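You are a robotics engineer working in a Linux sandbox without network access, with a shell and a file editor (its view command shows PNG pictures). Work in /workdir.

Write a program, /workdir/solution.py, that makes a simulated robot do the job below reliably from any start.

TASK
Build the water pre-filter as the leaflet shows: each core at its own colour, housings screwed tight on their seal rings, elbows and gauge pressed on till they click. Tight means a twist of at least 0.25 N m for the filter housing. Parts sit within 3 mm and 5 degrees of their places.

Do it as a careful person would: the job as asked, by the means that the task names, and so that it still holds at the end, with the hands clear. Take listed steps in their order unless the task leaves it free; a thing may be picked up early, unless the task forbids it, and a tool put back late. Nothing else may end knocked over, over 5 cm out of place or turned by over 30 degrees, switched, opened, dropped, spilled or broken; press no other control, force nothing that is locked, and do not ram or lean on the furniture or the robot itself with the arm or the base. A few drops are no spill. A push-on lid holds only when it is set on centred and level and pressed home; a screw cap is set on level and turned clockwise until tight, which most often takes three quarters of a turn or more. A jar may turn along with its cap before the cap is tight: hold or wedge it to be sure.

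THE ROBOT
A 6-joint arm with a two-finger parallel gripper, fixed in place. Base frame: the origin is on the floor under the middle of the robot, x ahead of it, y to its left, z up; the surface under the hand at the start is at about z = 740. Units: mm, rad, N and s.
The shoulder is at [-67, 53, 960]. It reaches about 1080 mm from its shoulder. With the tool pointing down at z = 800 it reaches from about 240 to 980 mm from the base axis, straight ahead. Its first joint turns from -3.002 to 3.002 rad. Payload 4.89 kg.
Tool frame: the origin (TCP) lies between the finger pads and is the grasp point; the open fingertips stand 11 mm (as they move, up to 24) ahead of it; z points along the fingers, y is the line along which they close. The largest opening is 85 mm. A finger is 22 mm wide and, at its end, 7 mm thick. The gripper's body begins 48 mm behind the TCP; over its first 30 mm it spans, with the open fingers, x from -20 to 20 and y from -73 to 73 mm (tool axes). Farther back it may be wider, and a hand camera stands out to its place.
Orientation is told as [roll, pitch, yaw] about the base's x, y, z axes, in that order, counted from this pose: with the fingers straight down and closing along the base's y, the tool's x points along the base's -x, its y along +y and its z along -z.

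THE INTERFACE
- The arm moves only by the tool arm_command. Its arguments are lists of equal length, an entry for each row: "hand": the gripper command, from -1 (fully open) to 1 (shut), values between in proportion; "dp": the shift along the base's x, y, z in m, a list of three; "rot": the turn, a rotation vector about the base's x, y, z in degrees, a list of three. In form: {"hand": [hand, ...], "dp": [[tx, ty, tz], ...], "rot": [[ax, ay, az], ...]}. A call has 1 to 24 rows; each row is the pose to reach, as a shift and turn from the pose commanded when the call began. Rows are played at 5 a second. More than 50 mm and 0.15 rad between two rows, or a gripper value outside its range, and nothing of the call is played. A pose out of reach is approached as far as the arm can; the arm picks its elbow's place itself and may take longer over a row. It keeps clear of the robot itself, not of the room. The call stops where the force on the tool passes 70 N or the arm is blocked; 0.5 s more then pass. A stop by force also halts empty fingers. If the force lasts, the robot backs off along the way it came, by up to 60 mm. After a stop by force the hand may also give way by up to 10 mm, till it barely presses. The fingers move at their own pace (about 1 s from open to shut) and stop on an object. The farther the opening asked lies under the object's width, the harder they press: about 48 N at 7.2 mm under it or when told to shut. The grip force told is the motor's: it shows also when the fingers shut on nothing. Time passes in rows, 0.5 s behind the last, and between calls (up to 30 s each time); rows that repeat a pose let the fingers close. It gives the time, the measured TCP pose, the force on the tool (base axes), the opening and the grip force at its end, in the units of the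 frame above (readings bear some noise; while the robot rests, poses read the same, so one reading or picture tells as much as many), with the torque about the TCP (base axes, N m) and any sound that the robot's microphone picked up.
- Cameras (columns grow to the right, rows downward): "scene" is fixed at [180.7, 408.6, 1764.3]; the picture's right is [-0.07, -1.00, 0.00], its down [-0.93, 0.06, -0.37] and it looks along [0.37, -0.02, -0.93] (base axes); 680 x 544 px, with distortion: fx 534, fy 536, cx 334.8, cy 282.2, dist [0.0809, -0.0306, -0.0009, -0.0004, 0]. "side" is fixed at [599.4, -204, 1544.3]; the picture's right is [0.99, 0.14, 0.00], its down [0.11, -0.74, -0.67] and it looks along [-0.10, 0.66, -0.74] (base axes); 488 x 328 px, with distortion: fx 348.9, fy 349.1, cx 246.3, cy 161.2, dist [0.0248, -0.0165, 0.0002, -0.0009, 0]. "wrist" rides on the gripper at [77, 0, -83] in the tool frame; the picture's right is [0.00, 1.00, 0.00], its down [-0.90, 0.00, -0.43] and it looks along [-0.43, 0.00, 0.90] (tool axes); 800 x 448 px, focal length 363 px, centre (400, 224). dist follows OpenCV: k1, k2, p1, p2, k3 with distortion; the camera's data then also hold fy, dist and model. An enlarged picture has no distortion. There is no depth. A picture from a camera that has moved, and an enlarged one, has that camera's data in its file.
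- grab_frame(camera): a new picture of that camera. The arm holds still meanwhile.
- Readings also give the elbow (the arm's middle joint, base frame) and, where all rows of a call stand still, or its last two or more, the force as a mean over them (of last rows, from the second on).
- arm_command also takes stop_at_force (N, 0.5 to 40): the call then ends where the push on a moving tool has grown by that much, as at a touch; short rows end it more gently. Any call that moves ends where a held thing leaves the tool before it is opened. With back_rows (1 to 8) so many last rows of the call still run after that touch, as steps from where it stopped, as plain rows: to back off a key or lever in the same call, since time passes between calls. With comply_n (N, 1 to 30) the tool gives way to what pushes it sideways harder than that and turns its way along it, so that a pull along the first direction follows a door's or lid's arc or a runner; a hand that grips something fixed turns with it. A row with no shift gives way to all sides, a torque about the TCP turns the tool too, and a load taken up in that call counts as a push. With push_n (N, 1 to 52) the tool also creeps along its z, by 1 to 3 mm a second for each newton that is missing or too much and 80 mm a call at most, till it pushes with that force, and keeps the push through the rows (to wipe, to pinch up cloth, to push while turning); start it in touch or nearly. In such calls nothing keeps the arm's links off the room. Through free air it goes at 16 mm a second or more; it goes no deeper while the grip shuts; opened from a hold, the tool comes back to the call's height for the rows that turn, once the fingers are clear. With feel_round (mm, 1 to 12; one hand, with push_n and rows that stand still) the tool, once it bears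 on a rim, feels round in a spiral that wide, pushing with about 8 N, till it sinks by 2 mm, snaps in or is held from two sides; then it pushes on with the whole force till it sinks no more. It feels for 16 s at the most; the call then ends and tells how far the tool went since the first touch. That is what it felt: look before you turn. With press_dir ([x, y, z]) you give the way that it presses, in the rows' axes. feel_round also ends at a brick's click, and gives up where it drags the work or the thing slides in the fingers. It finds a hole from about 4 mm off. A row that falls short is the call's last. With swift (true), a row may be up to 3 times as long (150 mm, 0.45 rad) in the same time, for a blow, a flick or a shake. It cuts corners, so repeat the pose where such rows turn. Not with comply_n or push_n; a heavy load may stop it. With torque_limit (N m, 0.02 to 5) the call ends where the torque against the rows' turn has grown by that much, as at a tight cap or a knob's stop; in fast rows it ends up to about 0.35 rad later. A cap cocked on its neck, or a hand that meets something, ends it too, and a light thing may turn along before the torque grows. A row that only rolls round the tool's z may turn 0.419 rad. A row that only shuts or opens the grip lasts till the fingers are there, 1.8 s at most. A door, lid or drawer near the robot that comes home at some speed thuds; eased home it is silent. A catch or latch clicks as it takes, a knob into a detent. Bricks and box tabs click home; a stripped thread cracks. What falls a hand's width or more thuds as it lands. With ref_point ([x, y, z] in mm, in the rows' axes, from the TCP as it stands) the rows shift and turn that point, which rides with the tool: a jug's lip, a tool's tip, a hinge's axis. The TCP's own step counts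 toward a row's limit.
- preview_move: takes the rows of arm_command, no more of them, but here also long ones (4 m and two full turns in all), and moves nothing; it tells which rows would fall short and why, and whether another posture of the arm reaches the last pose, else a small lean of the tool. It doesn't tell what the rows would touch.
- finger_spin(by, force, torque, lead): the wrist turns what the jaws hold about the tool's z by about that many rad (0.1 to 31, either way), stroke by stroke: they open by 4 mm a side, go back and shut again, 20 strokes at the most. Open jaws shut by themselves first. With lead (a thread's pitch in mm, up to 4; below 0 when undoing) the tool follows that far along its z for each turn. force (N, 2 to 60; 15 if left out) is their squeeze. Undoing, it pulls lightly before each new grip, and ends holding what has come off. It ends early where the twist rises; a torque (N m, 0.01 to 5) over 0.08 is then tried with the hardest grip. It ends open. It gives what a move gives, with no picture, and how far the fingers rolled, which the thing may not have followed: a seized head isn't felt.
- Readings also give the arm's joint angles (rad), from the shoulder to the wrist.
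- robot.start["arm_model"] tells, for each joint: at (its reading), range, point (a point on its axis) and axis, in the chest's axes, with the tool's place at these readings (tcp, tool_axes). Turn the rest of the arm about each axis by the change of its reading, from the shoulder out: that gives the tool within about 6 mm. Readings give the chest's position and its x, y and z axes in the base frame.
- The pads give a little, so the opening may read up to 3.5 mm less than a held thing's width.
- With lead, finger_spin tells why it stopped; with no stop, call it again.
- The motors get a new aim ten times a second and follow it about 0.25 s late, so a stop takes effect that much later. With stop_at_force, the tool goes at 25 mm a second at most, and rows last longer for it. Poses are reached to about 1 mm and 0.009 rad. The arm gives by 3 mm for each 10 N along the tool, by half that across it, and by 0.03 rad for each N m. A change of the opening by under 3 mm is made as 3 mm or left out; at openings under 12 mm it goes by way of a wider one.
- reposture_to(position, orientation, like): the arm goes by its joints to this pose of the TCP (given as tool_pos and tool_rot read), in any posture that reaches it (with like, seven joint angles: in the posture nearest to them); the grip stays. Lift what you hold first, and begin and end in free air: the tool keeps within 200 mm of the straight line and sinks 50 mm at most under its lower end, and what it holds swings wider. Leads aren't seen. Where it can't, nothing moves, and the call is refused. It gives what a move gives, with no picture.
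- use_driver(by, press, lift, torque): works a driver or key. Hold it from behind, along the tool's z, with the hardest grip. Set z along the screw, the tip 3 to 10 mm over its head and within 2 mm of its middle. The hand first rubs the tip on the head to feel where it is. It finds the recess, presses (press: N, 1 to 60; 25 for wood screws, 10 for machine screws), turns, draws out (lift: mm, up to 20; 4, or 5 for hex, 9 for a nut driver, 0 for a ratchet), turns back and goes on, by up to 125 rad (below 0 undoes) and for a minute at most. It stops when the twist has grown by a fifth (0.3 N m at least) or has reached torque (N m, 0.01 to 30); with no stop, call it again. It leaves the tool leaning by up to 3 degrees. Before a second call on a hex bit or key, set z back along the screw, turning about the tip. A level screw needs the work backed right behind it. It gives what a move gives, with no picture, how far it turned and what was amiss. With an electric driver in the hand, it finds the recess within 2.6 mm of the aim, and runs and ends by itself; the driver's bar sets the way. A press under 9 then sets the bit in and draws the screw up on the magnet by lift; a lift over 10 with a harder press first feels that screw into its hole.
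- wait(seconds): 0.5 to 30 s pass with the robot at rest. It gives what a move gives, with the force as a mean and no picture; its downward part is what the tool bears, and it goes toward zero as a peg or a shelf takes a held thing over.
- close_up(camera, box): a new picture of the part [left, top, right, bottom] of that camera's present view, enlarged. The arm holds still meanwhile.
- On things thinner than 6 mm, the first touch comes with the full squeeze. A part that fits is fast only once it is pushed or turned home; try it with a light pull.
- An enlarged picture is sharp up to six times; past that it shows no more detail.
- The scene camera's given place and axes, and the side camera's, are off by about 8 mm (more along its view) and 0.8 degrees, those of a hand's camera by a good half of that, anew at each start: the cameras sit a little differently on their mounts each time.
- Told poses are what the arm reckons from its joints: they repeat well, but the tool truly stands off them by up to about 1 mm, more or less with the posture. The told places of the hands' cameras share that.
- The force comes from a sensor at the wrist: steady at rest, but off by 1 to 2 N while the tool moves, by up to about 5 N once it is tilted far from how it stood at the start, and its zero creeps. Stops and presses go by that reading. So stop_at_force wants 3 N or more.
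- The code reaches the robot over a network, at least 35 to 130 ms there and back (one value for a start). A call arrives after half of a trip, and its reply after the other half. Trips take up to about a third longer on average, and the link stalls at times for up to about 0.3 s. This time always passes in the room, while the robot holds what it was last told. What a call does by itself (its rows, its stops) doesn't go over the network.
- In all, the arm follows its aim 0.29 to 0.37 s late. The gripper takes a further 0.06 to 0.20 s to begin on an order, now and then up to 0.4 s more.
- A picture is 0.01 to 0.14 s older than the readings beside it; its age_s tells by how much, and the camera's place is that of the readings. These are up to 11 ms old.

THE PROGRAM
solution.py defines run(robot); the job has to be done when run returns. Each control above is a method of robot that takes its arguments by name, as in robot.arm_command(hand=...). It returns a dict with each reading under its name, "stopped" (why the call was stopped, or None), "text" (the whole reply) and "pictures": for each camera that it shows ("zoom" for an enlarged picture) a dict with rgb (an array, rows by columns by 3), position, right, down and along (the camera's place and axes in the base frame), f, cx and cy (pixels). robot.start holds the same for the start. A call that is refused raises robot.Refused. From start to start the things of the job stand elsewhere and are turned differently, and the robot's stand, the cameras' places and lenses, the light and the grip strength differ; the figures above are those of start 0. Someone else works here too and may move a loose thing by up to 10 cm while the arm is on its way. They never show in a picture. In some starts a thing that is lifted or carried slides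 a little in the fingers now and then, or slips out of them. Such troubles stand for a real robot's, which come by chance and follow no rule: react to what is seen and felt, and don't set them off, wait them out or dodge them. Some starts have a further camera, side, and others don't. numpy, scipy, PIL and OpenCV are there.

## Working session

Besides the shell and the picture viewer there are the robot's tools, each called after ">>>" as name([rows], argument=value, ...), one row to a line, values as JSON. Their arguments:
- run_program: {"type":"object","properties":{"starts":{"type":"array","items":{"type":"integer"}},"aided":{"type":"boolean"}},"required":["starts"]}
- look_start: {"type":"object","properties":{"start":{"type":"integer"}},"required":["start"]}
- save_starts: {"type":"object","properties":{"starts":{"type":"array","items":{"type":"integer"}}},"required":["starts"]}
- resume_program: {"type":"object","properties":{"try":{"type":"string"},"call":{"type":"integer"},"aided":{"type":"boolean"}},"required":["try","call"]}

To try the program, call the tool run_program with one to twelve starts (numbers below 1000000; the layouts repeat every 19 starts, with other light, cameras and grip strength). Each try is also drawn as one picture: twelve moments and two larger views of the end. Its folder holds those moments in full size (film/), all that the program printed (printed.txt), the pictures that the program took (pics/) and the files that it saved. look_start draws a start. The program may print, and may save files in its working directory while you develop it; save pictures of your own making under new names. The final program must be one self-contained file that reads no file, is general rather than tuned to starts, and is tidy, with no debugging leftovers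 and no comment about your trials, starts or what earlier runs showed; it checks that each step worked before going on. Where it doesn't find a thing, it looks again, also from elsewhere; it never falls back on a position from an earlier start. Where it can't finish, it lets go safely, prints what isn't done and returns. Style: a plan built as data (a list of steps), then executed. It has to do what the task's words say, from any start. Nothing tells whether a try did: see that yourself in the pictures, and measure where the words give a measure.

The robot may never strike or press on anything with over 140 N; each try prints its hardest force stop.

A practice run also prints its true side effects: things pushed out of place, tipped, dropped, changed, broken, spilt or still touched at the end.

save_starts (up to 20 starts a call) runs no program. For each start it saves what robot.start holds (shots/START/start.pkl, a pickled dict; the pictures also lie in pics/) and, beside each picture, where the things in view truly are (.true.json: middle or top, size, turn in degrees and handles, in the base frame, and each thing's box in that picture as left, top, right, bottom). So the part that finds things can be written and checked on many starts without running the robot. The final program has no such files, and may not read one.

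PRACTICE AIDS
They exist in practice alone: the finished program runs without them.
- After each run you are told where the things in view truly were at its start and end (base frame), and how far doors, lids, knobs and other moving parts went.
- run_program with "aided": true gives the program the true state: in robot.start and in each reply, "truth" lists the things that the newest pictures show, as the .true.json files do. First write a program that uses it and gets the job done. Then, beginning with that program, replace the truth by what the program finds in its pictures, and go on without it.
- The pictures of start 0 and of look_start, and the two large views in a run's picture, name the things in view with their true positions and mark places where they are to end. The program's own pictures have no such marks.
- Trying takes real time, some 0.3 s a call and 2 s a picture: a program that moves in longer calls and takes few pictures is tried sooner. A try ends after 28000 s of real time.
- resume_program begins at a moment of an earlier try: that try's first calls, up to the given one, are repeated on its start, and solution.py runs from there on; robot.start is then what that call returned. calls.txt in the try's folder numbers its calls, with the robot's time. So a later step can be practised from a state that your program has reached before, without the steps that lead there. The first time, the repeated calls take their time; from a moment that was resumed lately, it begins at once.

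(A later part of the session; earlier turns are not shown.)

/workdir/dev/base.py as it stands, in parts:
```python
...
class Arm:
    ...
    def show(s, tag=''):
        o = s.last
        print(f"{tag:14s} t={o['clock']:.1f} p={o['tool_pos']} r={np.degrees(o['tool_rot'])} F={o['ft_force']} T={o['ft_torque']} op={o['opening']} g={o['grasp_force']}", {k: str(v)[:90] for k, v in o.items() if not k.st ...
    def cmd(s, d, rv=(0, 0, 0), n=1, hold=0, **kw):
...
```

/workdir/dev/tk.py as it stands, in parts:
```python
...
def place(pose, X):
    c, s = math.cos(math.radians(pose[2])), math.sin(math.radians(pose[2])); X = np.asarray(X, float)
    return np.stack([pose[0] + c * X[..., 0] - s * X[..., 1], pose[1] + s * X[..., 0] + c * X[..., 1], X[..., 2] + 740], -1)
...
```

```bash
mkdir -p /workdir/src && cd /workdir && cat > src/a_head.py <<'E'
"""Builds the water pre-filter: rings, cores, housings, elbows and gauge go onto the manifold.

Lengths are in mm, angles in degrees, forces in N and twists in N m. Every part is found by
fitting its outline to camera pictures: on its tray, again in the fingers, and at last in its place.
"""
import math
from dataclasses import dataclass, field, replace

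import cv2
import numpy as np
from scipy.ndimage import map_coordinates, maximum_filter
from scipy.optimize import least_squares
from scipy.spatial.transform import Rotation

TABLE = 740.0
UP = np.array([0.0, 0.0, 1.0])


class Trouble(Exception):
    """A step did not work."""


def wrap(angle):
    return (angle + 180.0) % 360.0 - 180.0


def heading(yaw):
    return np.array([math.cos(math.radians(yaw)), math.sin(math.radians(yaw)), 0.0])


def about_z(yaw):
    return Rotation.from_euler("z", yaw, degrees=True)


def at_height(point, z):
    return np.array([point[0], point[1], z], float)


def apart(a, b):
    """The level distance between two points."""
    return math.hypot(a[0] - b[0], a[1] - b[1])


@dataclass
class Pose:
    pos: np.ndarray
    rot: Rotation

    def __call__(self, points):
        return self.rot.apply(np.array(points, float)) + self.pos

    def __mul__(self, other):
        return Pose(self(other.pos), self.rot * other.rot)

    def inverse(self):
        return Pose(-self.rot.inv().apply(self.pos), self.rot.inv())

    def moved(self, change, pivot=(0, 0, 0)):
        """Shifted by change[:3] and turned by change[3:] about a point of its own."""
        rot = Rotation.from_rotvec(change[3:6], degrees=True) * self.rot
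        return Pose(self(pivot) + change[:3] - rot.apply(np.array(pivot, float)), rot)

    @property
    def yaw(self):
        x = self.rot.apply([1, 0, 0])
        return math.degrees(math.atan2(x[1], x[0]))

    @property
    def tilt(self):
        return math.degrees(math.acos(np.clip(self.rot.apply(UP)[2], -1, 1)))


def upright(pos, yaw=0.0):
    return Pose(np.array(pos, float), about_z(yaw))

E
cat > src/b_shapes.py <<'E'

# ---------------------------------------------------------------------------- shapes

# The colour that rises from the inside of an edge to its outside, as weights of red, green, blue.
ANY = (0.0, 0.0, 0.0)
BLUER, LESS_BLUE, LESS_RED = (-1.0, 0.0, 1.0), (1.5, 0.0, -1.5), (-1.0, 1.0, 0.0)
LIGHTER, DARKER = (0.33, 0.33, 0.33), (-0.33, -0.33, -0.33)


def circle(radius, z, x=0.0, y=0.0, count=48):
    angles = np.arange(count) * 2 * np.pi / count
    return np.column_stack([x + radius * np.cos(angles), y + radius * np.sin(angles), np.full(count, z)])


def lathe(profile, x=0.0, y=0.0):
    """The points of a turned solid, from pairs of radius and height."""
    return np.vstack([circle(radius, z, x, y) for radius, z in profile])


def box(xs, ys, zs):
    return np.array([(x, y, z) for x in xs for y in ys for z in zs], float)


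@dataclass
class Shape:
    """Convex solids and flat marks, each as (points, colour change at its edge)."""
    solids: list
    marks: list = field(default_factory=list)
    spacing: float = 1.5

    @property
    def points(self):
        return np.vstack([points for points, _ in self.solids + self.marks])

    @property
    def middle(self):
        return UP * self.points[:, 2].max() / 2


BOSSES = {"white": -82.0, "orange": 0.0, "black": 82.0}
NIPPLES = {"IN": (-143.0, 0.0), "OUT": (143.0, 0.0), "GAUGE": (-138.0, -46.0)}
LABEL_Y, DECK = -49.0, 22.0
RING_SEAT, HOUSING_SEAT, BOSS_TOP, SPIGOT_TOP = 34.0, 39.0, 48.0, 68.0
NIPPLE_SEAT, NIPPLE_TOP = 28.0, 42.0

MANIFOLD = Shape(
    [(lathe(profile, x, y), BLUER) for x, y in NIPPLES.values()
     for profile in ([(11, 22), (11, 27), (10, 28)], [(4.7, 28), (4.7, 41.3), (4.0, 42)])],
    [(box((x - 25, x + 25), (LABEL_Y - 11, LABEL_Y + 11), [DECK]), BLUER) for x in BOSSES.values()], 2.0)
BOSS = [lathe([(33, 22), (33, 32)]), lathe([(23.2, 32), (23.2, 48)]), lathe([(5.8, 48), (5.8, 68)])]
RING = Shape([(lathe([(27.2, 0), (28.2, 1.3), (28.2, 3.7), (27.2, 5)]), LESS_RED)])
CORE = Shape([(lathe([(17, 0), (18, 1), (18, 84), (17, 85)]), ANY)], [(circle(6.6, 84.5), LIGHTER)])
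HOUSING = Shape([(lathe([(28.5, 0), (28.5, 14), (27.8, 88), (27.5, 98), (25, 101)]), LESS_BLUE)], spacing=2.0)
ELBOW = Shape([(lathe([(9, 2.5), (10, 3.5), (10, 14), (9, 16)]), ANY),
               (lathe([(9, 14), (9, 30), (8.2, 32.6), (6, 34)]), ANY),
               (lathe([(9, 0), (9, 18.7), (8.3, 19.5)])[:, [0, 2, 1]] + 25 * UP, ANY),
               (lathe([(7.4, 19.5), (7.4, 21.5), (6.6, 22.3)])[:, [0, 2, 1]] + 25 * UP, ANY),
               (lathe([(6.6, 0), (7.4, 0.8), (7.4, 2.5)]), ANY)], spacing=0.8)
NEEDLE = about_z(-137).apply(box((3, 15), (-0.4, 0.4), [36]))
GAUGE = Shape([], [(circle(17, 36), DARKER), (circle(1.8, 36), LIGHTER), (NEEDLE, LIGHTER)], 0.8)

E
cat > src/c_vision.py <<'E'

# ---------------------------------------------------------------------------- vision

class View:
    """A picture, the place of its camera, and the solids known to hide things in it."""

    def __init__(self, picture, mount=(0.0,) * 6, hiders=()):
        self.rgb = picture["rgb"].astype(np.float32)
        self.smooth = cv2.GaussianBlur(self.rgb, (0, 0), 0.8)
        axes = np.column_stack([picture["right"], picture["down"], picture["along"]])
        self.told = Pose(np.array(picture["position"], float), Rotation.from_matrix(axes))
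        self.focal = np.array([picture["f"], picture.get("fy", picture["f"])])
        self.centre = np.array([picture["cx"], picture["cy"]]) - 0.5
        self.dist = picture.get("dist")
        self.size = np.array(self.rgb.shape[1::-1])
        self.hiders = list(hiders)
        self.set_mount(mount)

    def set_mount(self, mount):
        """Corrects the told place of the camera by a shift and a turn in its own axes."""
        camera = self.told * upright((0, 0, 0)).moved(np.array(mount))
        self.origin, self.axes = camera.pos, camera.rot.as_matrix()

    def project(self, points):
        local = (np.asarray(points, float) - self.origin) @ self.axes
        flat = local[..., :2] / np.maximum(local[..., 2:], 5.0)
        if self.dist is not None:
            r2 = np.minimum((flat ** 2).sum(-1, keepdims=True), 1.5)
            flat = flat * (1 + self.dist[0] * r2 + self.dist[1] * r2 ** 2)
        return flat * self.focal + self.centre

    def scale(self, point):
        """Pixels for each mm at a point."""
        return self.focal[0] / max((point - self.origin) @ self.axes[:, 2], 5.0)

    def inside(self, pixels, margin=0.0):
        return ((pixels >= margin) & (pixels <= self.size - 1 - margin)).all(-1)

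    def unhidden(self, pixels, solids, margin=2):
        cover = np.zeros(self.size[::-1], np.uint8)
        for points in solids:
            hull = cv2.convexHull(np.clip(np.round(self.project(points)), -5000, 5000).astype(np.int32))
            cv2.fillConvexPoly(cover, hull, 1)
        cover = cv2.dilate(cover, np.ones((2 * margin + 1,) * 2, np.uint8))
        spots = np.clip(np.round(pixels).astype(int), 0, self.size - 1)
        return self.inside(pixels, 2) & (cover[spots[..., 1], spots[..., 0]] == 0)

    def sample(self, pixels, image=None):
        flat = pixels.reshape(-1, pixels.shape[-2], 2).astype(np.float32)
        image = self.smooth if image is None else image
        values = cv2.remap(image, flat, None, cv2.INTER_LINEAR, borderMode=cv2.BORDER_REPLICATE)
        return values.reshape(pixels.shape[:-1] + (3,))

    def colour(self, points):
        return np.median(self.sample(self.project(points)), axis=0)

    def plan(self, grid, z):
        """The picture laid flat onto a grid of level points at one height, and where it is valid."""
        pixels = self.project(grid + UP * z)
        return self.sample(pixels), self.unhidden(pixels, self.hiders)

    def grid(self, step):
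        """Level points that cover what the picture shows of the table within the arm's reach."""
        corners = (box((0, self.size[0]), (0, self.size[1]), [0])[:, :2] - self.centre) / self.focal
        rays = np.column_stack([corners, np.ones(4)]) @ self.axes.T
        hits = self.origin + rays * (self.origin[2] - TABLE) / np.maximum(-rays[:, 2:], 0.3)
        low, high = np.clip(hits.min(0) - 60, -1100, 900), np.clip(hits.max(0) + 60, -900, 1100)
        xs, ys = np.meshgrid(np.arange(low[0], high[0], step), np.arange(low[1], high[1], step))
        return np.dstack([xs, ys, np.zeros_like(xs)])


def contour(shape, pose, view):
    """The visible edge points of a shape, with their outward directions and colour changes."""
    step = max(shape.spacing * view.scale(pose(shape.middle)), 1.5)
    solids = [pose(points) for points, _ in shape.solids]
    found = []
    for index, (points, cue) in enumerate(shape.solids + shape.marks):
        pixels = view.project(pose(points))
        order = cv2.convexHull(pixels.astype(np.float32), returnPoints=False)[:, 0]
        order = np.append(order, order[0])
        sides = np.diff(pixels[order], axis=0)
        lengths = np.maximum(np.linalg.norm(sides, axis=1), 1e-6)
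        along = np.append(0, np.cumsum(lengths))
        stops = np.linspace(0, along[-1], int(np.clip(along[-1] / step, 6, 400)), endpoint=False) + 0.01
        side = np.minimum(np.searchsorted(along, stops) - 1, len(sides) - 1)
        normals = sides[side][:, ::-1] * [1, -1] / lengths[side, None]
        edge = np.column_stack([np.interp(stops, along, points[order, axis]) for axis in range(3)])
        others = solids[:index] + solids[index + 1:] if index < len(solids) else []
        seen = view.unhidden(view.project(pose(edge)), view.hiders + others)
        found.append(np.hstack([edge, normals, np.tile(cue, (len(edge), 1))])[seen])
    found = np.vstack(found)
    return found[:, :3], found[:, 3:5], found[:, 5:]


def contrast(inner, outer, cues):
    """How much the colour changes the expected way across an edge, relative to the light there."""
    change = outer - inner
    rise = np.where(cues.any(-1), (change * cues).sum(-1), np.linalg.norm(change, axis=-1) * 0.58)
    return rise / ((inner + outer).mean(-1) / 2 + 25)


def find_edges(view, pixels, normals, cues, reach):
    """The best edge along each normal, within a reach in pixels."""
    offsets = np.arange(-math.ceil(reach) - 2, math.ceil(reach) + 2.1, 0.5)
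    values = view.sample(pixels[:, None] + normals[:, None] * offsets[:, None])
    rise = contrast(values[:, :-6], values[:, 6:], cues[:, None])
    linear = rise * ((values[:, :-6] + values[:, 6:]).mean(-1) / 2 + 25)
    offsets = offsets[4:-4]
    peaks = (linear[:, 1:-1] >= linear[:, :-2]) & (linear[:, 1:-1] > linear[:, 2:]) & (rise[:, 1:-1] > 0.05)
    merit = peaks * np.sqrt(np.clip(rise[:, 1:-1], 0, 0.5)) * np.exp(-0.5 * (offsets / reach) ** 2)
    best, rows = merit.argmax(1), np.arange(len(pixels))
    before, peak, after = (linear[rows, best + i] for i in range(3))
    fine = np.clip(0.25 * (before - after) / np.minimum(before - 2 * peak + after, -1e-6), -0.5, 0.5)
    return pixels + normals * (offsets[best] + fine)[:, None], merit[rows, best] > 0


def slide(shape, pose, view, radius, yaws=(0.0,), lifts=(0.0,)):
    """The pose nearby, on a coarse grid, at which the outline meets most edges."""
    middle = pose(shape.middle)
    scale = view.scale(middle)
    step = max(radius / 12, 1.0 / scale, 0.5)
    image = cv2.GaussianBlur(view.rgb, (0, 0), max(0.5 * step * scale, 0.8))
    ticks = np.arange(-math.ceil(radius / step), math.ceil(radius / step) + 1) * step
    shifts = box(ticks, ticks, [0])
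    moves = view.project(middle + shifts) - view.project(middle)
    best, best_merit = pose, 0.0
    for yaw in yaws:
        for lift in lifts:
            trial = pose.moved(np.array([0, 0, lift, 0, 0, yaw]))
            points, normals, cues = contour(replace(shape, spacing=2 * shape.spacing), trial, view)
            if len(points) < 8:
                continue
            pixels, across = view.project(trial(points)) + moves[:, None], normals * step * scale
            rise = contrast(view.sample(pixels - across, image), view.sample(pixels + across, image), cues)
            merit = (np.tanh(np.maximum(rise, 0) / 0.25) * view.inside(pixels)).mean(1)
            if merit.max() > best_merit:
                best, best_merit = Pose(trial.pos + shifts[merit.argmax()], trial.rot), merit.max()
    return best


def fit(shape, pose, views, slack, reaches=(2.5, 1.2, 0.7, 0.7), mount=None):
    """Pulls a shape onto the edges in some views; slack is how far its six coordinates may stray.

    Returns the pose and the share of the outline that lies on edges. A mount, if given, is fitted too.
    """
    slack = np.array(slack, float)
    if mount is not None:
        slack = np.append(slack, [10, 10, 10, 1, 1, 1])
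    change, support, pivot = np.zeros(len(slack)), 0.0, shape.middle
    first_mount = None if mount is None else mount.copy()

    def misses(scaled):
        placed = pose.moved(scaled * slack, pivot)
        if mount is not None:
            mount[:] = first_mount + (scaled * slack)[6:]
            for view in views:
                view.set_mount(mount)
        return np.concatenate([((view.project(placed(points)) - edges) * normals).sum(1) / unit
                               for view, points, normals, edges, unit in matches])

    def costs(scaled):
        miss = misses(scaled)
        return np.append(np.sign(miss) * np.sqrt(np.log1p(miss ** 2)) * 0.5, scaled)

    for reach in reaches:
        placed, matches, total = pose.moved(change * slack, pivot), [], 0
        for view in views:
            points, normals, cues = contour(shape, placed, view)
            if len(points) == 0:
                continue
            pixel_reach = max(reach * view.scale(placed(points).mean(0)), 1.5)
            edges, good = find_edges(view, view.project(placed(points)), normals, cues, pixel_reach)
            matches.append((view, points[good], normals[good], edges[good], pixel_reach / 3))
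            total += len(points)
        if sum(len(match[1]) for match in matches) < 12:
            return pose, 0.0
        matches = [match for match in matches if len(match[1])]
        change = least_squares(costs, change, method="lm", xtol=1e-4, ftol=1e-4, max_nfev=150).x
        support = (np.abs(misses(change)) < 2).sum() / max(total, 30)
    return pose.moved(change * slack, pivot), support


def whiteness(rgb):
    return np.log(rgb.min(-1) + 10)


def blueness(rgb):
    return (rgb[..., 2] - rgb[..., 0]) / (rgb[..., 2] + rgb[..., 0] + 20)


def warmth(rgb):
    return (rgb[..., 1] - rgb[..., 2]) / (rgb[..., 1] + rgb[..., 2] + 20)


def redness(rgb):
    return np.clip((rgb[..., 0] - rgb[..., 1]) / (rgb[..., 0] + rgb[..., 1] + 20) - warmth(rgb), 0, 0.3)


def tint(rgb):
    return np.clip(blueness(rgb), -0.03, 0.2)


def find_manifold(view):
    """The rough pose of the manifold from its blue body and its three labels, with a merit."""
    step = 4.0
    grid = view.grid(step)
    rgb, valid = view.plan(grid, TABLE + DECK)
    blue = np.clip((blueness(rgb) - 0.18) / 0.12, 0, 1) * valid
    orange = np.clip((-blueness(rgb) - 0.35) / 0.15, 0, 1) * valid
    deck_light = np.median(rgb[blue > 0.9].max(-1)) if (blue > 0.9).any() else 255
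    light = np.clip(np.log((rgb.max(-1) + 10) / (deck_light + 10)), -0.5, 0.3) * (1 - blue) * valid
    ticks = np.arange(-50, 51) * step
    cells = np.dstack(np.meshgrid(ticks, ticks) + (np.zeros((101, 101)),)).reshape(-1, 3)
    best = (0.0, None)
    for yaw in range(0, 360, 5):
        x, y, _ = about_z(-yaw).apply(cells).T.reshape(3, 101, 101)
        labels = [(abs(x - at) < 23) & (abs(y - LABEL_Y) < 10) for at in BOSSES.values()]
        body = (abs(x) < 156) & (abs(y + 11) < 50) & ~np.any(labels, axis=0)
        rim = (abs(x) < 185) & (abs(y + 11) < 85) & ~((abs(x) < 165) & (abs(y + 11) < 65))
        white, middle, black, body, rim = (mask / mask.sum() for mask in labels + [body, rim])
        merit = sum(cv2.filter2D(image.astype(np.float32), -1, kernel.astype(np.float32),
                                 borderType=cv2.BORDER_CONSTANT) for image, kernel in
                    [(blue, body - rim - 0.1 * (white + middle + black)), (orange, 0.2 * middle),
                     (light, 0.25 * (white - black))])
        if merit.max() > best[0]:
            best = (merit.max(), upright(grid.reshape(-1, 3)[merit.argmax()] + UP * TABLE, yaw))
    return best


def spots(view, signature, count):
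    """Likely places of a part, best first, from round patches that stand out from their surroundings."""
    channel, heights, patch, surroundings, least = signature
    step = 2.0
    grid = view.grid(step)
    radii = np.hypot(*np.mgrid[-24:25, -24:25]) * step

    def mean(image, band):
        kernel = ((radii >= band[0]) & (radii <= band[1])).astype(np.float32)
        return cv2.filter2D(image.astype(np.float32), -1, kernel / kernel.sum())

    merits = []
    for z in heights:
        rgb, valid = view.plan(grid, TABLE + z)
        image = channel(rgb)
        merit = mean(image, patch) - np.max([mean(image, band) for band in surroundings], axis=0)
        merits.append(merit * (mean(valid, patch) > 0.7))
    merit = np.min(merits, axis=0)
    peaks = (merit == maximum_filter(merit, 13)) & (merit > least)
    return list(grid[peaks][np.argsort(-merit[peaks])[:count]])

E
cat > dev/lib.py <<'E'
import glob,pickle,json,sys,time
for _f in sorted(glob.glob('/workdir/src/[a-y]_*.py')):
    exec(compile(open(_f).read(),_f,'exec'))
np.set_printoptions(precision=2, suppress=True, linewidth=170)
def load(n):
    d = pickle.load(open(n + '.pkl', 'rb')); d['rgb'] = cv2.imread(n + '.png')[:, :, ::-1].copy(); return d
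def draw(view, items, k=1):
    im=cv2.resize(view.rgb[:,:,::-1].astype(np.uint8),None,fx=k,fy=k,interpolation=cv2.INTER_CUBIC)
    for shape,pose,col in items:
        P,N,C=contour(shape,pose,view)
        if len(P):
          for u in view.project(pose(P)): cv2.circle(im,tuple(np.round(((u+.5)*k-.5)*16).astype(int)),12,col,-1,cv2.LINE_AA,4)
    return im
def tile(ims,cols,out,sc=1):
    h=max(i.shape[0] for i in ims); w=max(i.shape[1] for i in ims); L=[]
    for i in ims:
        c=np.zeros((h,w,3),np.uint8); c[:i.shape[0],:i.shape[1]]=i; L.append(cv2.resize(c,None,fx=sc,fy=sc,interpolation=cv2.INTER_AREA) if sc!=1 else c)
    while len(L)%cols: L.append(np.zeros_like(L[0]))
    cv2.imwrite(out,np.vstack([np.hstack(L[i:i+cols]) for i in range(0,len(L),cols)]))
def label(im,t):
    cv2.putText(im,t,(4,16),0,.55,(0,0,0),3); cv2.putText(im,t,(4,16),0,.55,(0,255,255),1); return im
def truth(s):
    T={}
    for k in (s%19,s%19+19):
      for c in ('scene','side','wrist'):
        for t in json.load(open(f'/workdir/shots/{k}/pics/000_{c}.true.json'))['things']: T[(t['name'],tuple(t['centre']))]=t
    return list(T.values())
E
cat > dev/t1.py <<'E'
exec(open('/workdir/dev/lib.py').read())
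for s in range(38):
    st=pickle.load(open(f'shots/{s}/start.pkl','rb')); m=[t for t in truth(s) if 'manifold' in t['name']][0]
    M=np.array(m['centre'])+heading(m['yaw']+90)*10.7
    out=f'{s:2d}'
    for c in ('scene','wrist'):
        t=time.time(); v=View(st['pictures'][c]); q,p=find_manifold(v)
        if p is None: out+=' none'; continue
        p2=slide(MANIFOLD,p,v,8,(-4,-2,0,2,4)); p2,sup=fit(MANIFOLD,p2,[v],(10,10,5,.5,.5,5))
        out+=f' | {c} {q:.2f} d={apart(p.pos,M):5.0f} dy={wrap(p.yaw-m["yaw"]):5.0f} -> d={apart(p2.pos,M):5.1f} dy={wrap(p2.yaw-m["yaw"]):6.1f} sup={sup:.2f} {time.time()-t:.1f}s'
    print(out)
E
python dev/t1.py
```

```text
 0 | scene 1.13 d=    6 dy=    0 -> d=  6.1 dy=   0.4 sup=0.80 1.2s | wrist 0.70 d=   18 dy=    5 -> d=  5.3 dy=   0.2 sup=0.25 0.8s
 1 | scene 0.87 d=    6 dy=    0 -> d=  4.5 dy=  -0.7 sup=0.72 1.1s | wrist 1.13 d=    6 dy=    0 -> d=  6.7 dy=   0.2 sup=0.85 0.8s
 2 | scene 0.98 d=   19 dy=   -3 -> d= 20.7 dy=  -0.9 sup=0.87 1.7s | wrist 0.44 d=    5 dy=   -3 -> d=  7.1 dy=  -0.6 sup=0.84 0.8s
 3 | scene 1.07 d=   10 dy=   -2 -> d= 12.6 dy=  -0.3 sup=0.99 1.1s | wrist 1.01 d=    8 dy=   -2 -> d=  5.2 dy=  -0.3 sup=0.96 0.7s
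 4 | scene 1.11 d=    7 dy=    0 -> d= 10.4 dy=  -0.3 sup=0.99 0.9s | wrist 0.75 d=    5 dy=    0 -> d=  5.3 dy=   0.3 sup=0.83 0.6s
 5 | scene 1.12 d=    9 dy=   -1 -> d=  5.7 dy=  -1.4 sup=0.99 0.8s | wrist 1.06 d=   13 dy=   -1 -> d=  2.9 dy=  -0.3 sup=0.60 0.7s
 6 | scene 0.48 d=   73 dy=    3 -> d= 68.3 dy=   4.8 sup=0.16 0.9s | wrist 1.09 d=    2 dy=   -2 -> d=  1.0 dy=  -0.4 sup=0.98 0.8s
 7 | scene 1.08 d=    9 dy=    1 -> d=  7.2 dy=  -0.3 sup=0.85 1.1s | wrist 1.04 d=    6 dy=    1 -> d=  7.5 dy=   0.4 sup=0.89 0.8s
 8 | scene 1.02 d=    9 dy=   -3 -> d=  6.0 dy=  -1.4 sup=0.99 1.1s | wrist 1.14 d=   11 dy=    2 -> d=  4.7 dy=  -0.0 sup=0.87 0.8s
 9 | scene 1.07 d=   10 dy=    0 -> d=  6.0 dy=  -0.5 sup=0.87 1.3s | wrist 0.96 d=    1 dy=    0 -> d=  4.2 dy=  -0.4 sup=0.70 0.9s
10 | scene 0.71 d=    3 dy=    1 -> d=  7.3 dy=   0.3 sup=0.40 1.1s | wrist 0.96 d=    3 dy=    1 -> d=  1.8 dy=   0.7 sup=0.96 0.8s
11 | scene 1.08 d=   23 dy=   -1 -> d= 20.5 dy=  -0.3 sup=0.89 1.1s | wrist 0.75 d=   15 dy=   -1 -> d=  1.9 dy=  -0.0 sup=0.91 0.7s
12 | scene 1.09 d=    9 dy=    3 -> d=  8.9 dy=   1.1 sup=0.90 1.2s | wrist 1.09 d=    7 dy=   -2 -> d=  3.8 dy=   0.3 sup=0.76 0.7s
13 | scene 1.04 d=   14 dy=   -1 -> d= 12.5 dy=  -0.7 sup=0.97 1.2s | wrist 0.48 d=    5 dy=   -1 -> d=  2.2 dy=  -0.4 sup=1.00 0.8s
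14 | scene 1.04 d=   16 dy=    0 -> d= 12.2 dy=  -0.5 sup=0.86 1.1s | wrist 0.91 d=    8 dy=    0 -> d=  5.1 dy=  -1.0 sup=0.66 0.8s
15 | scene 1.12 d=   13 dy=    2 -> d= 10.8 dy=   0.7 sup=0.81 1.1s | wrist 0.82 d=   10 dy=    2 -> d=  6.2 dy=   0.5 sup=0.44 0.8s
16 | scene 1.17 d=    5 dy=   -1 -> d=  6.8 dy=  -0.2 sup=0.83 1.1s | wrist 0.26 d=  702 dy=    4 -> d=707.5 dy=   0.2 sup=0.06 0.8s
17 | scene 1.08 d=    8 dy=    0 -> d=  7.1 dy=  -1.1 sup=0.88 1.4s | wrist 0.54 d=   78 dy=    0 -> d= 80.7 dy=  -1.1 sup=0.35 0.8s
18 | scene 0.72 d=   20 dy=   -2 -> d= 20.2 dy=  -0.4 sup=0.72 1.1s | wrist 1.16 d=    3 dy=   -2 -> d=  5.8 dy=  -0.1 sup=0.98 0.8s
19 | scene 1.08 d=    6 dy=    0 -> d=  4.8 dy=  -1.1 sup=0.79 1.2s | wrist 1.14 d=    1 dy=    0 -> d=  1.1 dy=   0.7 sup=0.96 0.8s
20 | scene 1.07 d=   12 dy=    0 -> d=  8.9 dy=   0.0 sup=0.89 1.2s | wrist 0.27 d=  506 dy= -165 -> d=516.3 dy=-167.9 sup=0.15 0.7s
21 | scene 1.10 d=   14 dy=   -3 -> d= 11.3 dy=  -0.1 sup=0.82 1.1s | wrist 0.23 d=  713 dy=   -8 -> d=724.8 dy=  -6.0 sup=0.00 0.8s
22 | scene 0.43 d=   71 dy=    8 -> d= 72.2 dy=   8.2 sup=0.13 1.0s | wrist 1.09 d=    5 dy=   -2 -> d=  1.7 dy=  -0.4 sup=0.99 0.9s
23 | scene 1.13 d=    2 dy=    0 -> d=  2.5 dy=  -0.4 sup=0.97 1.1s | wrist 0.45 d=   13 dy=    5 -> d=  2.3 dy=   0.5 sup=0.77 0.8s
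24 | scene 1.15 d=   18 dy=   -1 -> d= 15.8 dy=  -0.5 sup=0.82 1.1s | wrist 1.15 d=    7 dy=   -1 -> d=  6.0 dy=  -0.2 sup=0.76 0.9s
25 | scene 1.06 d=    9 dy=   -2 -> d=  7.9 dy=  -1.2 sup=0.85 1.3s | wrist 1.05 d=    5 dy=   -2 -> d=  5.3 dy=   0.0 sup=0.79 0.9s
26 | scene 1.06 d=   18 dy=    1 -> d= 14.7 dy=  -0.4 sup=0.90 1.3s | wrist 0.28 d=  435 dy=   71 -> d=441.0 dy=  72.4 sup=0.17 0.9s
27 | scene 1.06 d=   10 dy=    2 -> d=  6.8 dy=   0.4 sup=0.98 1.2s | wrist 1.10 d=    8 dy=    2 -> d=  5.7 dy=   0.1 sup=0.95 0.8s
28 | scene 0.58 d=   90 dy=   10 -> d= 82.4 dy=   2.2 sup=0.32 1.4s | wrist 0.99 d=    4 dy=    0 -> d=  7.7 dy=  -0.2 sup=0.98 0.8s
29 | scene 1.10 d=   11 dy=    1 -> d= 12.8 dy=   0.9 sup=0.91 1.1s | wrist 1.16 d=    3 dy=    1 -> d=  1.6 dy=  -0.1 sup=0.97 0.9s
30 | scene 1.12 d=   19 dy=   -1 -> d= 17.1 dy=  -0.8 sup=0.99 1.0s | wrist 1.11 d=   13 dy=   -1 -> d=  3.4 dy=  -0.1 sup=0.85 0.8s
31 | scene 1.13 d=   32 dy=   -2 -> d= 25.9 dy=   0.1 sup=0.81 1.1s | wrist 1.15 d=    7 dy=   -2 -> d=  5.9 dy=  -0.2 sup=0.91 0.8s
32 | scene 1.08 d=   27 dy=   -1 -> d= 25.8 dy=   0.3 sup=0.98 1.1s | wrist 0.28 d=  503 dy=  -26 -> d=510.7 dy= -22.7 sup=0.27 0.8s
33 | scene 0.97 d=   19 dy=    0 -> d= 17.8 dy=  -0.5 sup=0.76 1.1s | wrist 1.09 d=    3 dy=    0 -> d=  4.9 dy=   0.0 sup=0.81 0.8s
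34 | scene 0.69 d=   12 dy=   -3 -> d=  9.6 dy=  -1.1 sup=0.41 1.1s | wrist 1.13 d=    1 dy=    2 -> d=  2.3 dy=   0.0 sup=0.86 1.0s
35 | scene 0.89 d=   32 dy=   -1 -> d= 32.5 dy=  -0.5 sup=0.65 1.1s | wrist 0.88 d=    1 dy=    4 -> d=  3.6 dy=   0.6 sup=0.44 0.8s
36 | scene 1.09 d=   19 dy=    0 -> d= 20.9 dy=  -0.8 sup=1.00 1.3s | wrist 1.05 d=    8 dy=    0 -> d=  6.3 dy=   0.2 sup=0.79 0.8s
37 | scene 1.08 d=    4 dy=   -2 -> d=  7.0 dy=  -0.6 sup=0.89 1.3s | wrist 0.37 d=  575 dy=   -2 -> d=582.2 dy=  -2.6 sup=0.10 0.9s
```

```bash
cd /workdir && cat > dev/t2.py <<'E'
exec(open('/workdir/dev/lib.py').read())
SIG={'ring':((redness,[15],(24,28),[(0,16),(33,38)],0.05),RING,12),
 'core':((whiteness,[89],(9,15),[(0,4),(22,27)],0.08),CORE,4),
 'housing':((tint,[15,50,90],(0,22),[(36,46)],0.02),HOUSING,4),
 'elbow':((whiteness,[30],(0,8),[(22,28)],0.15),ELBOW,4),
 'gauge':((whiteness,[40],(4,15),[(21,26)],0.2),GAUGE,4)}
cam=sys.argv[1]
for s in range(0,38):
    st=pickle.load(open(f'shots/{s}/start.pkl','rb')); v=View(st['pictures'][cam]); T=truth(s)
    m=[t for t in T if 'manifold' in t['name']][0]
    out=f'{s:2d}'
    for k,(sig,shape,z) in SIG.items():
        C=spots(v,sig,60)
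        r=[]
        for t in T:
            if k in t['name'] and 'tray' not in t['name']:
                i=[i for i,c in enumerate(C) if apart(c,t['centre'])<36]
                r.append(str(i[0]) if i else '-' if v.inside(v.project(np.array(t['centre']))) else 'x')
        out+=f' | {k} {",".join(r):9s}/{len(C):2d}'
    print(out)
E
python dev/t2.py scene
```

```text
 0 | ring 2,0,1    / 3 | core 4,1,0    /60 | housing 12,4,8   /19 | elbow 25,24    /60 | gauge 3        /60
 1 | ring 0,1,2    / 3 | core 2,1,0    /60 | housing 17,11,13 /41 | elbow 18,20    /60 | gauge 2        /60
 2 | ring 0,1,2    / 3 | core 5,1,0    /60 | housing 12,6,11  /14 | elbow 33,19    /60 | gauge 4        /60
 3 | ring 0,1,2    / 3 | core 2,0,1    /60 | housing 20,16,22 /29 | elbow 11,12    /60 | gauge 3        /60
 4 | ring 0,1,2    / 3 | core 4,0,1    /60 | housing 16,12,17 /24 | elbow 16,15    /60 | gauge 3        /60
 5 | ring 0,1,2    / 3 | core 4,0,1    /60 | housing 9,10,8   /21 | elbow 10,8     /60 | gauge 3        /60
 6 | ring 0,1,2    / 3 | core 5,0,1    /60 | housing -,13,15  /17 | elbow 20,17    /60 | gauge 3        /60
 7 | ring 2,0,1    / 3 | core 6,1,0    /60 | housing -,-,-    /14 | elbow 23,22    /60 | gauge 7        /60
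 8 | ring 0,2,1    / 3 | core 2,1,0    /60 | housing 20,16,19 /24 | elbow 29,26    /60 | gauge 4        /60
 9 | ring 0,1,2    / 3 | core 5,0,1    /60 | housing 23,8,19  /36 | elbow 21,12    /60 | gauge 4        /60
10 | ring 0,1,2    / 3 | core 3,0,1    /60 | housing -,10,9   /23 | elbow 17,15    /60 | gauge 3        /60
11 | ring 0,1,2    / 3 | core 4,0,1    /60 | housing 15,14,-  /24 | elbow 25,23    /60 | gauge 4        /60
12 | ring 0,1,2    / 3 | core 3,0,1    /60 | housing 14,16,20 /27 | elbow 11,6     /60 | gauge 3        /60
13 | ring 0,1,2    / 3 | core 3,1,0    /60 | housing 12,11,16 /18 | elbow 34,24    /60 | gauge 2        /60
14 | ring 0,1,2    / 3 | core 3,1,0    /60 | housing 14,13,15 /18 | elbow 19,16    /60 | gauge 4        /60
15 | ring 0,2,1    / 3 | core 2,0,1    /60 | housing 14,9,15  /21 | elbow 25,24    /60 | gauge 4        /60
16 | ring 0,1,2    / 3 | core 9,0,1    /60 | housing 4,2,3    /17 | elbow 21,15    /60 | gauge 2        /60
17 | ring 1,0,2    / 3 | core 2,0,1    /60 | housing 13,-,-   /14 | elbow 14,7     /60 | gauge 0        /60
18 | ring 0,1,2    / 3 | core 3,0,1    /60 | housing 14,13,16 /23 | elbow 15,11    /60 | gauge 1        /60
19 | ring 1,0,2    / 3 | core 3,0,1    /60 | housing 14,4,11  /21 | elbow 20,16    /60 | gauge 1        /60
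20 | ring 0,1,2    / 3 | core 2,1,0    /60 | housing 19,11,17 /31 | elbow 31,29    /60 | gauge 5        /60
21 | ring 0,1,2    / 3 | core 3,0,1    /60 | housing 10,5,7   /15 | elbow 6,4      /60 | gauge 2        /60
22 | ring 0,1,2    / 3 | core 4,1,0    /60 | housing 9,8,12   /20 | elbow 8,7      /60 | gauge 2        /60
23 | ring 0,1,2    / 3 | core 3,0,1    /60 | housing 8,7,14   /24 | elbow 18,15    /60 | gauge 4        /60
24 | ring 0,1,2    / 3 | core 3,1,0    /60 | housing 15,9,13  /27 | elbow 25,24    /60 | gauge 4        /60
25 | ring 0,1,2    / 3 | core 3,0,1    /60 | housing 17,9,16  /27 | elbow 27,24    /60 | gauge 4        /60
26 | ring 0,1,2    / 3 | core 2,0,1    /60 | housing 17,24,16 /32 | elbow 21,12    /60 | gauge 2        /60
27 | ring 0,1,2    / 3 | core 4,1,0    /60 | housing 14,6,10  /20 | elbow 23,8     /60 | gauge 3        /60
28 | ring 0,1,2    / 3 | core 2,0,1    /60 | housing 19,18,-  /22 | elbow 7,5      /60 | gauge 1        /60
29 | ring 0,1,2    / 3 | core 5,0,1    /60 | housing 17,8,13  /23 | elbow 15,14    /60 | gauge 3        /60
30 | ring 0,1,2    / 3 | core 6,1,0    /60 | housing 17,16,18 /26 | elbow 20,17    /60 | gauge 3        /60
31 | ring 1,0,2    / 3 | core 5,1,0    /60 | housing 25,21,17 /26 | elbow 14,5     /60 | gauge 3        /60
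32 | ring 0,1,2    / 3 | core 3,1,0    /60 | housing 15,13,-  /16 | elbow 10,5     /60 | gauge 4        /60
33 | ring 0,1,2    / 3 | core 2,0,1    /60 | housing 12,10,13 /21 | elbow 11,5     /60 | gauge 3        /60
34 | ring 0,1,2    / 3 | core 2,0,1    /60 | housing 17,15,22 /26 | elbow 6,4      /60 | gauge 0        /60
35 | ring 1,0,2    / 3 | core 6,1,0    /60 | housing 9,4,6    /23 | elbow -,-      /60 | gauge 3        /60
36 | ring 1,0,2    / 3 | core 7,1,0    /60 | housing -,24,17  /32 | elbow 19,17    /60 | gauge 5        /60
37 | ring 1,0,2    / 3 | core 3,1,0    /60 | housing 19,16,24 /27 | elbow 25,20    /60 | gauge 2        /60
```

```bash
cd /workdir && cat > dev/t3.py <<'E'
exec(open('/workdir/dev/lib.py').read())
ims=[]
for s in (6,7,17,28,35,36):
    st=pickle.load(open(f'shots/{s}/start.pkl','rb')); v=View(st['pictures']['scene'])
    ims.append(label(v.rgb[:,:,::-1].astype(np.uint8).copy(),str(s)))
    ims.append(np.repeat(np.clip((blueness(v.smooth)+.2)*600,0,255).astype(np.uint8)[...,None],3,2))
tile(ims,4,'v/a.png',.75)
E
python dev/t3.py
```

```text
(no output)
```

View /workdir/v/a.png

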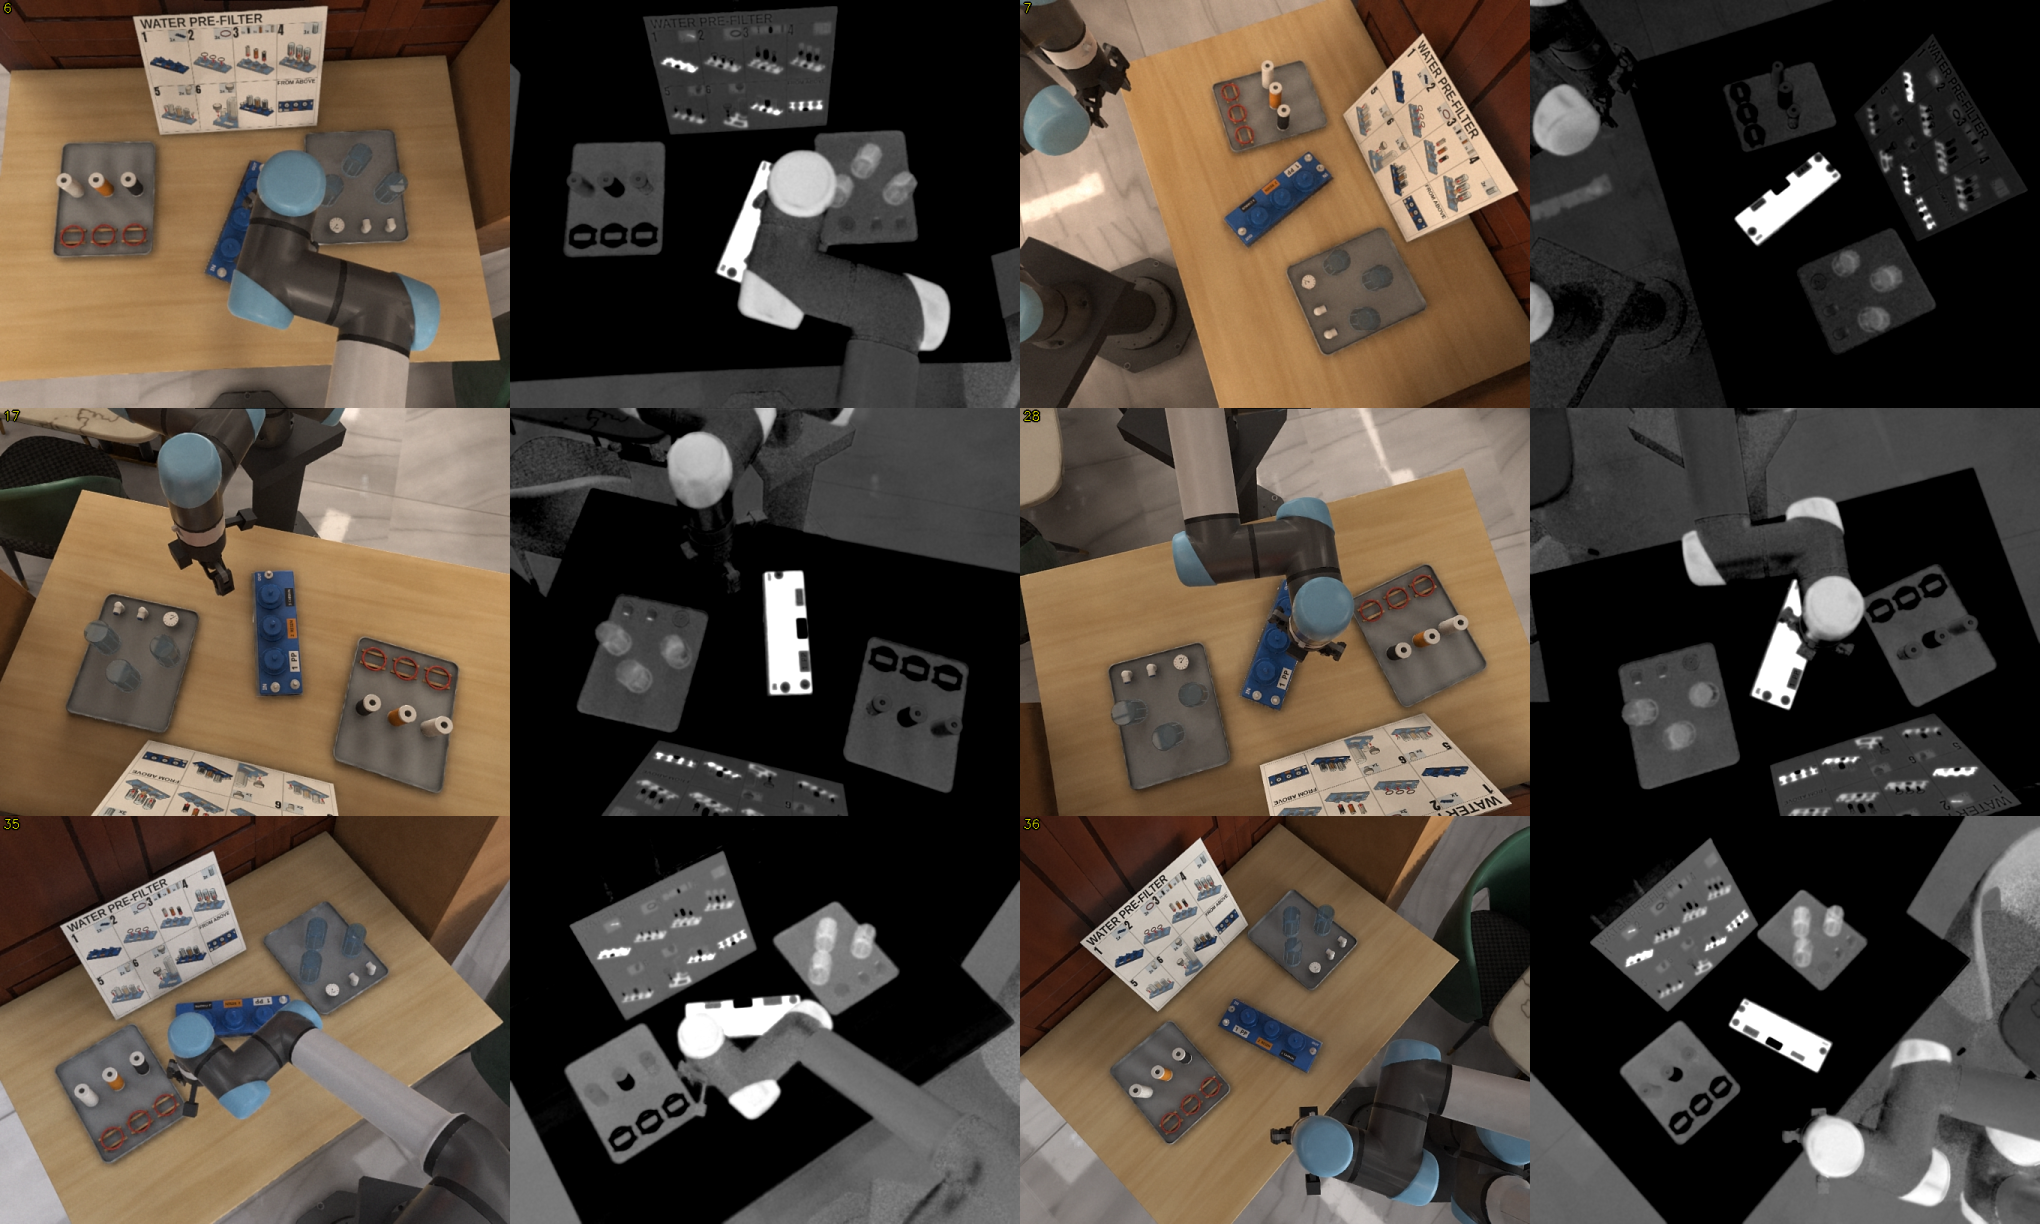

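```bash
cd /workdir && python - <<'E'
s=open('src/c_vision.py').read()
i=s.index('def spots(')
s=s[:i]+'''def spots(view, signature, count):
    """Likely places of a part, best first: where its colour stands out from the surroundings.

    A signature lists the colour, circles (radius, height) on the part, groups of circles off it
    with the share of each group that must be clear, and the least contrast.
    """
    channel, on, offs, least = signature
    step = 2.0
    grid = view.grid(step)
    plans = {}

    def probes(circles):
        found = []
        for radius, z in circles:
            if z not in plans:
                rgb, valid = view.plan(grid, TABLE + z)
                plans[z] = np.where(valid, cv2.blur(channel(rgb), (2, 2)), np.nan)
            shifts = np.round(circle(radius, 0, count=12)[:, 1::-1] / step).astype(int)
            found += [np.roll(plans[z], shift, axis=(0, 1)) for shift in shifts]
        return np.array(found)

    def ranked(values, share):
        return np.sort(values, axis=0)[int(share * (len(values) - 1))]

    merit = ranked(np.nan_to_num(probes(on), nan=-9), 0.2)
    merit -= np.max([ranked(np.nan_to_num(probes(circles), nan=9), share) for circles, share in offs], axis=0)
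    merit = cv2.GaussianBlur(np.maximum(merit, 0), (0, 0), 0.8)
    peaks = (merit == maximum_filter(merit, 15)) & (merit > least)
    return list(grid[peaks][np.argsort(-merit[peaks])[:count]])

'''
s=s.replace('''def tint(rgb):
    return np.clip(blueness(rgb), -0.03, 0.2)
''','''def tint(rgb):
    """Clear blue plastic is bluer than what it stands on, and no darker."""
    return blueness(rgb) + 0.15 * np.log(rgb.mean(-1) + 10)
''')
open('src/c_vision.py','w').write(s)
s=open('dev/t2.py').read()
i=s.index('SIG=');j=s.index('cam=sys')
s=s[:i]+'''SIG={'ring':((redness,[(26,14)],[([(12,14),(36,14)],.6)],0.03),RING,12),
 'core':((whiteness,[(10,89),(14,89)],[([(2,89)],.5),([(25,89)],.6)],0.04),CORE,4),
 'housing':((tint,[(18,15),(18,50),(18,90)],[([(38,15),(38,90)],.55)],0.02),HOUSING,4),
 'elbow':((whiteness,[(5,30)],[([(26,30)],.85)],0.1),ELBOW,4),
 'gauge':((whiteness,[(7,40),(12,40)],[([(24,40)],.85)],0.1),GAUGE,4)}
'''+s[j:]
open('dev/t2.py','w').write(s)
E
time python dev/t2.py scene
```

```text
 0 | ring 2,0,1    / 3 | core 2,1,0    / 9 | housing 19,9,15  /30 | elbow 1,3      /36 | gauge 0        /10
 1 | ring 1,0,2    / 3 | core 2,1,0    /11 | housing 26,9,14  /35 | elbow 0,2      /33 | gauge 0        /10
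 2 | ring 1,0,2    / 3 | core 1,2,0    / 6 | housing 13,8,7   /30 | elbow 5,2      /47 | gauge 0        /12
 3 | ring 0,1,2    / 3 | core 2,1,0    / 6 | housing 26,22,24 /34 | elbow 1,3      /23 | gauge 0        /10
 4 | ring 0,1,2    / 3 | core 1,0,2    / 7 | housing 25,17,19 /35 | elbow 4,3      /33 | gauge 0        /11
 5 | ring 1,0,2    / 3 | core 2,0,1    /10 | housing 12,8,10  /30 | elbow 1,0      /24 | gauge 0        / 7
 6 | ring 1,0,2    / 3 | core 1,0,2    / 5 | housing 29,15,22 /33 | elbow 1,0      /32 | gauge 0        /10
 7 | ring 1,0,2    / 3 | core 2,1,0    / 9 | housing 20,17,14 /26 | elbow 2,1      /33 | gauge 0        /12
 8 | ring 0,1,2    / 3 | core 0,2,1    /12 | housing 25,11,14 /40 | elbow 3,4      /47 | gauge 0        /15
 9 | ring 0,1,2    / 3 | core 0,1,2    / 8 | housing 20,9,11  /36 | elbow 3,2      /51 | gauge 0        /13
10 | ring 1,0,2    / 3 | core 1,0,2    / 8 | housing -,10,11  /24 | elbow 1,0      /25 | gauge 0        / 9
11 | ring 0,1,2    / 3 | core 2,0,1    / 6 | housing 29,16,17 /38 | elbow 3,1      /30 | gauge 0        / 9
12 | ring 1,0,2    / 3 | core 1,0,2    / 9 | housing 21,17,19 /30 | elbow 3,2      /37 | gauge 0        /15
13 | ring 0,1,2    / 3 | core 2,1,0    / 7 | housing 26,13,17 /34 | elbow 6,5      /33 | gauge 0        /14
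14 | ring 0,1,2    / 3 | core 2,1,0    / 7 | housing 17,9,11  /34 | elbow 2,5      /43 | gauge 0        / 9
15 | ring 0,1,2    / 3 | core 0,1,2    / 6 | housing 23,17,16 /29 | elbow 5,3      /30 | gauge 0        /13
16 | ring 1,0,2    / 3 | core 0,1,2    / 7 | housing 14,9,10  /26 | elbow 1,0      /26 | gauge 0        /10
17 | ring 2,1,0    / 3 | core 0,2,1    / 7 | housing 25,22,19 /28 | elbow 4,3      /35 | gauge 0        / 9
18 | ring 0,1,2    / 3 | core 2,0,1    / 7 | housing 20,16,13 /32 | elbow 1,0      /36 | gauge 0        /11
19 | ring 0,1,2    / 3 | core 2,1,0    /12 | housing 17,9,12  /32 | elbow 3,2      /42 | gauge 0        /10
20 | ring 0,2,1    / 3 | core 0,1,2    / 6 | housing 17,14,10 /30 | elbow 5,4      /42 | gauge 0        /16
21 | ring 0,1,2    / 3 | core 0,2,1    / 6 | housing 16,7,9   /25 | elbow 0,1      /33 | gauge 0        / 9
22 | ring 0,1,2    / 3 | core 2,1,0    / 9 | housing 13,12,15 /22 | elbow 2,3      /31 | gauge 1        /10
23 | ring 1,0,2    / 3 | core 1,2,0    /10 | housing 26,18,17 /31 | elbow 5,2      /20 | gauge 0        / 8
24 | ring 0,1,2    / 3 | core 1,2,0    / 7 | housing 27,15,19 /35 | elbow 1,0      /39 | gauge 0        /13
25 | ring 1,0,2    / 3 | core 0,1,2    / 7 | housing 22,16,15 /36 | elbow 3,2      /39 | gauge 0        /10
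26 | ring 0,1,2    / 3 | core 0,1,2    /10 | housing 32,23,25 /33 | elbow 4,2      /35 | gauge 0        /13
27 | ring 0,1,2    / 3 | core 0,2,1    /12 | housing 19,5,8   /33 | elbow 5,3      /32 | gauge 0        / 9
28 | ring 0,1,2    / 3 | core 2,0,1    / 9 | housing 17,-,-   /25 | elbow 4,2      /45 | gauge 0        /11
29 | ring 0,1,2    / 3 | core 0,1,2    / 6 | housing 16,8,11  /27 | elbow 3,2      /31 | gauge 0        / 8
30 | ring 0,1,2    / 3 | core 2,1,0    / 9 | housing 21,13,11 /30 | elbow 3,1      /33 | gauge 0        /10
31 | ring 1,0,2    / 3 | core 0,1,2    /10 | housing 11,-,7   /25 | elbow 2,1      /32 | gauge 0        /11
32 | ring 0,1,2    / 3 | core 0,2,1    / 5 | housing 6,-,5    /20 | elbow 1,2      /21 | gauge 0        /12
33 | ring 1,0,2    / 3 | core 1,0,2    / 4 | housing 16,12,11 /28 | elbow 2,1      /22 | gauge 0        / 9
34 | ring 0,1,2    / 3 | core 0,1,2    / 4 | housing 23,21,17 /32 | elbow 3,1      /29 | gauge 0        /10
35 | ring 1,0,2    / 3 | core 2,0,1    / 5 | housing 13,9,-   /28 | elbow -,-      /33 | gauge 0        /12
36 | ring 2,0,1    / 3 | core 1,2,0    / 9 | housing 26,19,21 /41 | elbow 1,1      /44 | gauge 0        /11
37 | ring 1,0,2    / 3 | core 0,1,2    / 6 | housing 20,12,31 /40 | elbow 4,0      /41 | gauge 0        /13
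real	1m2.983s
user	0m54.426s
sys	0m8.568s
```

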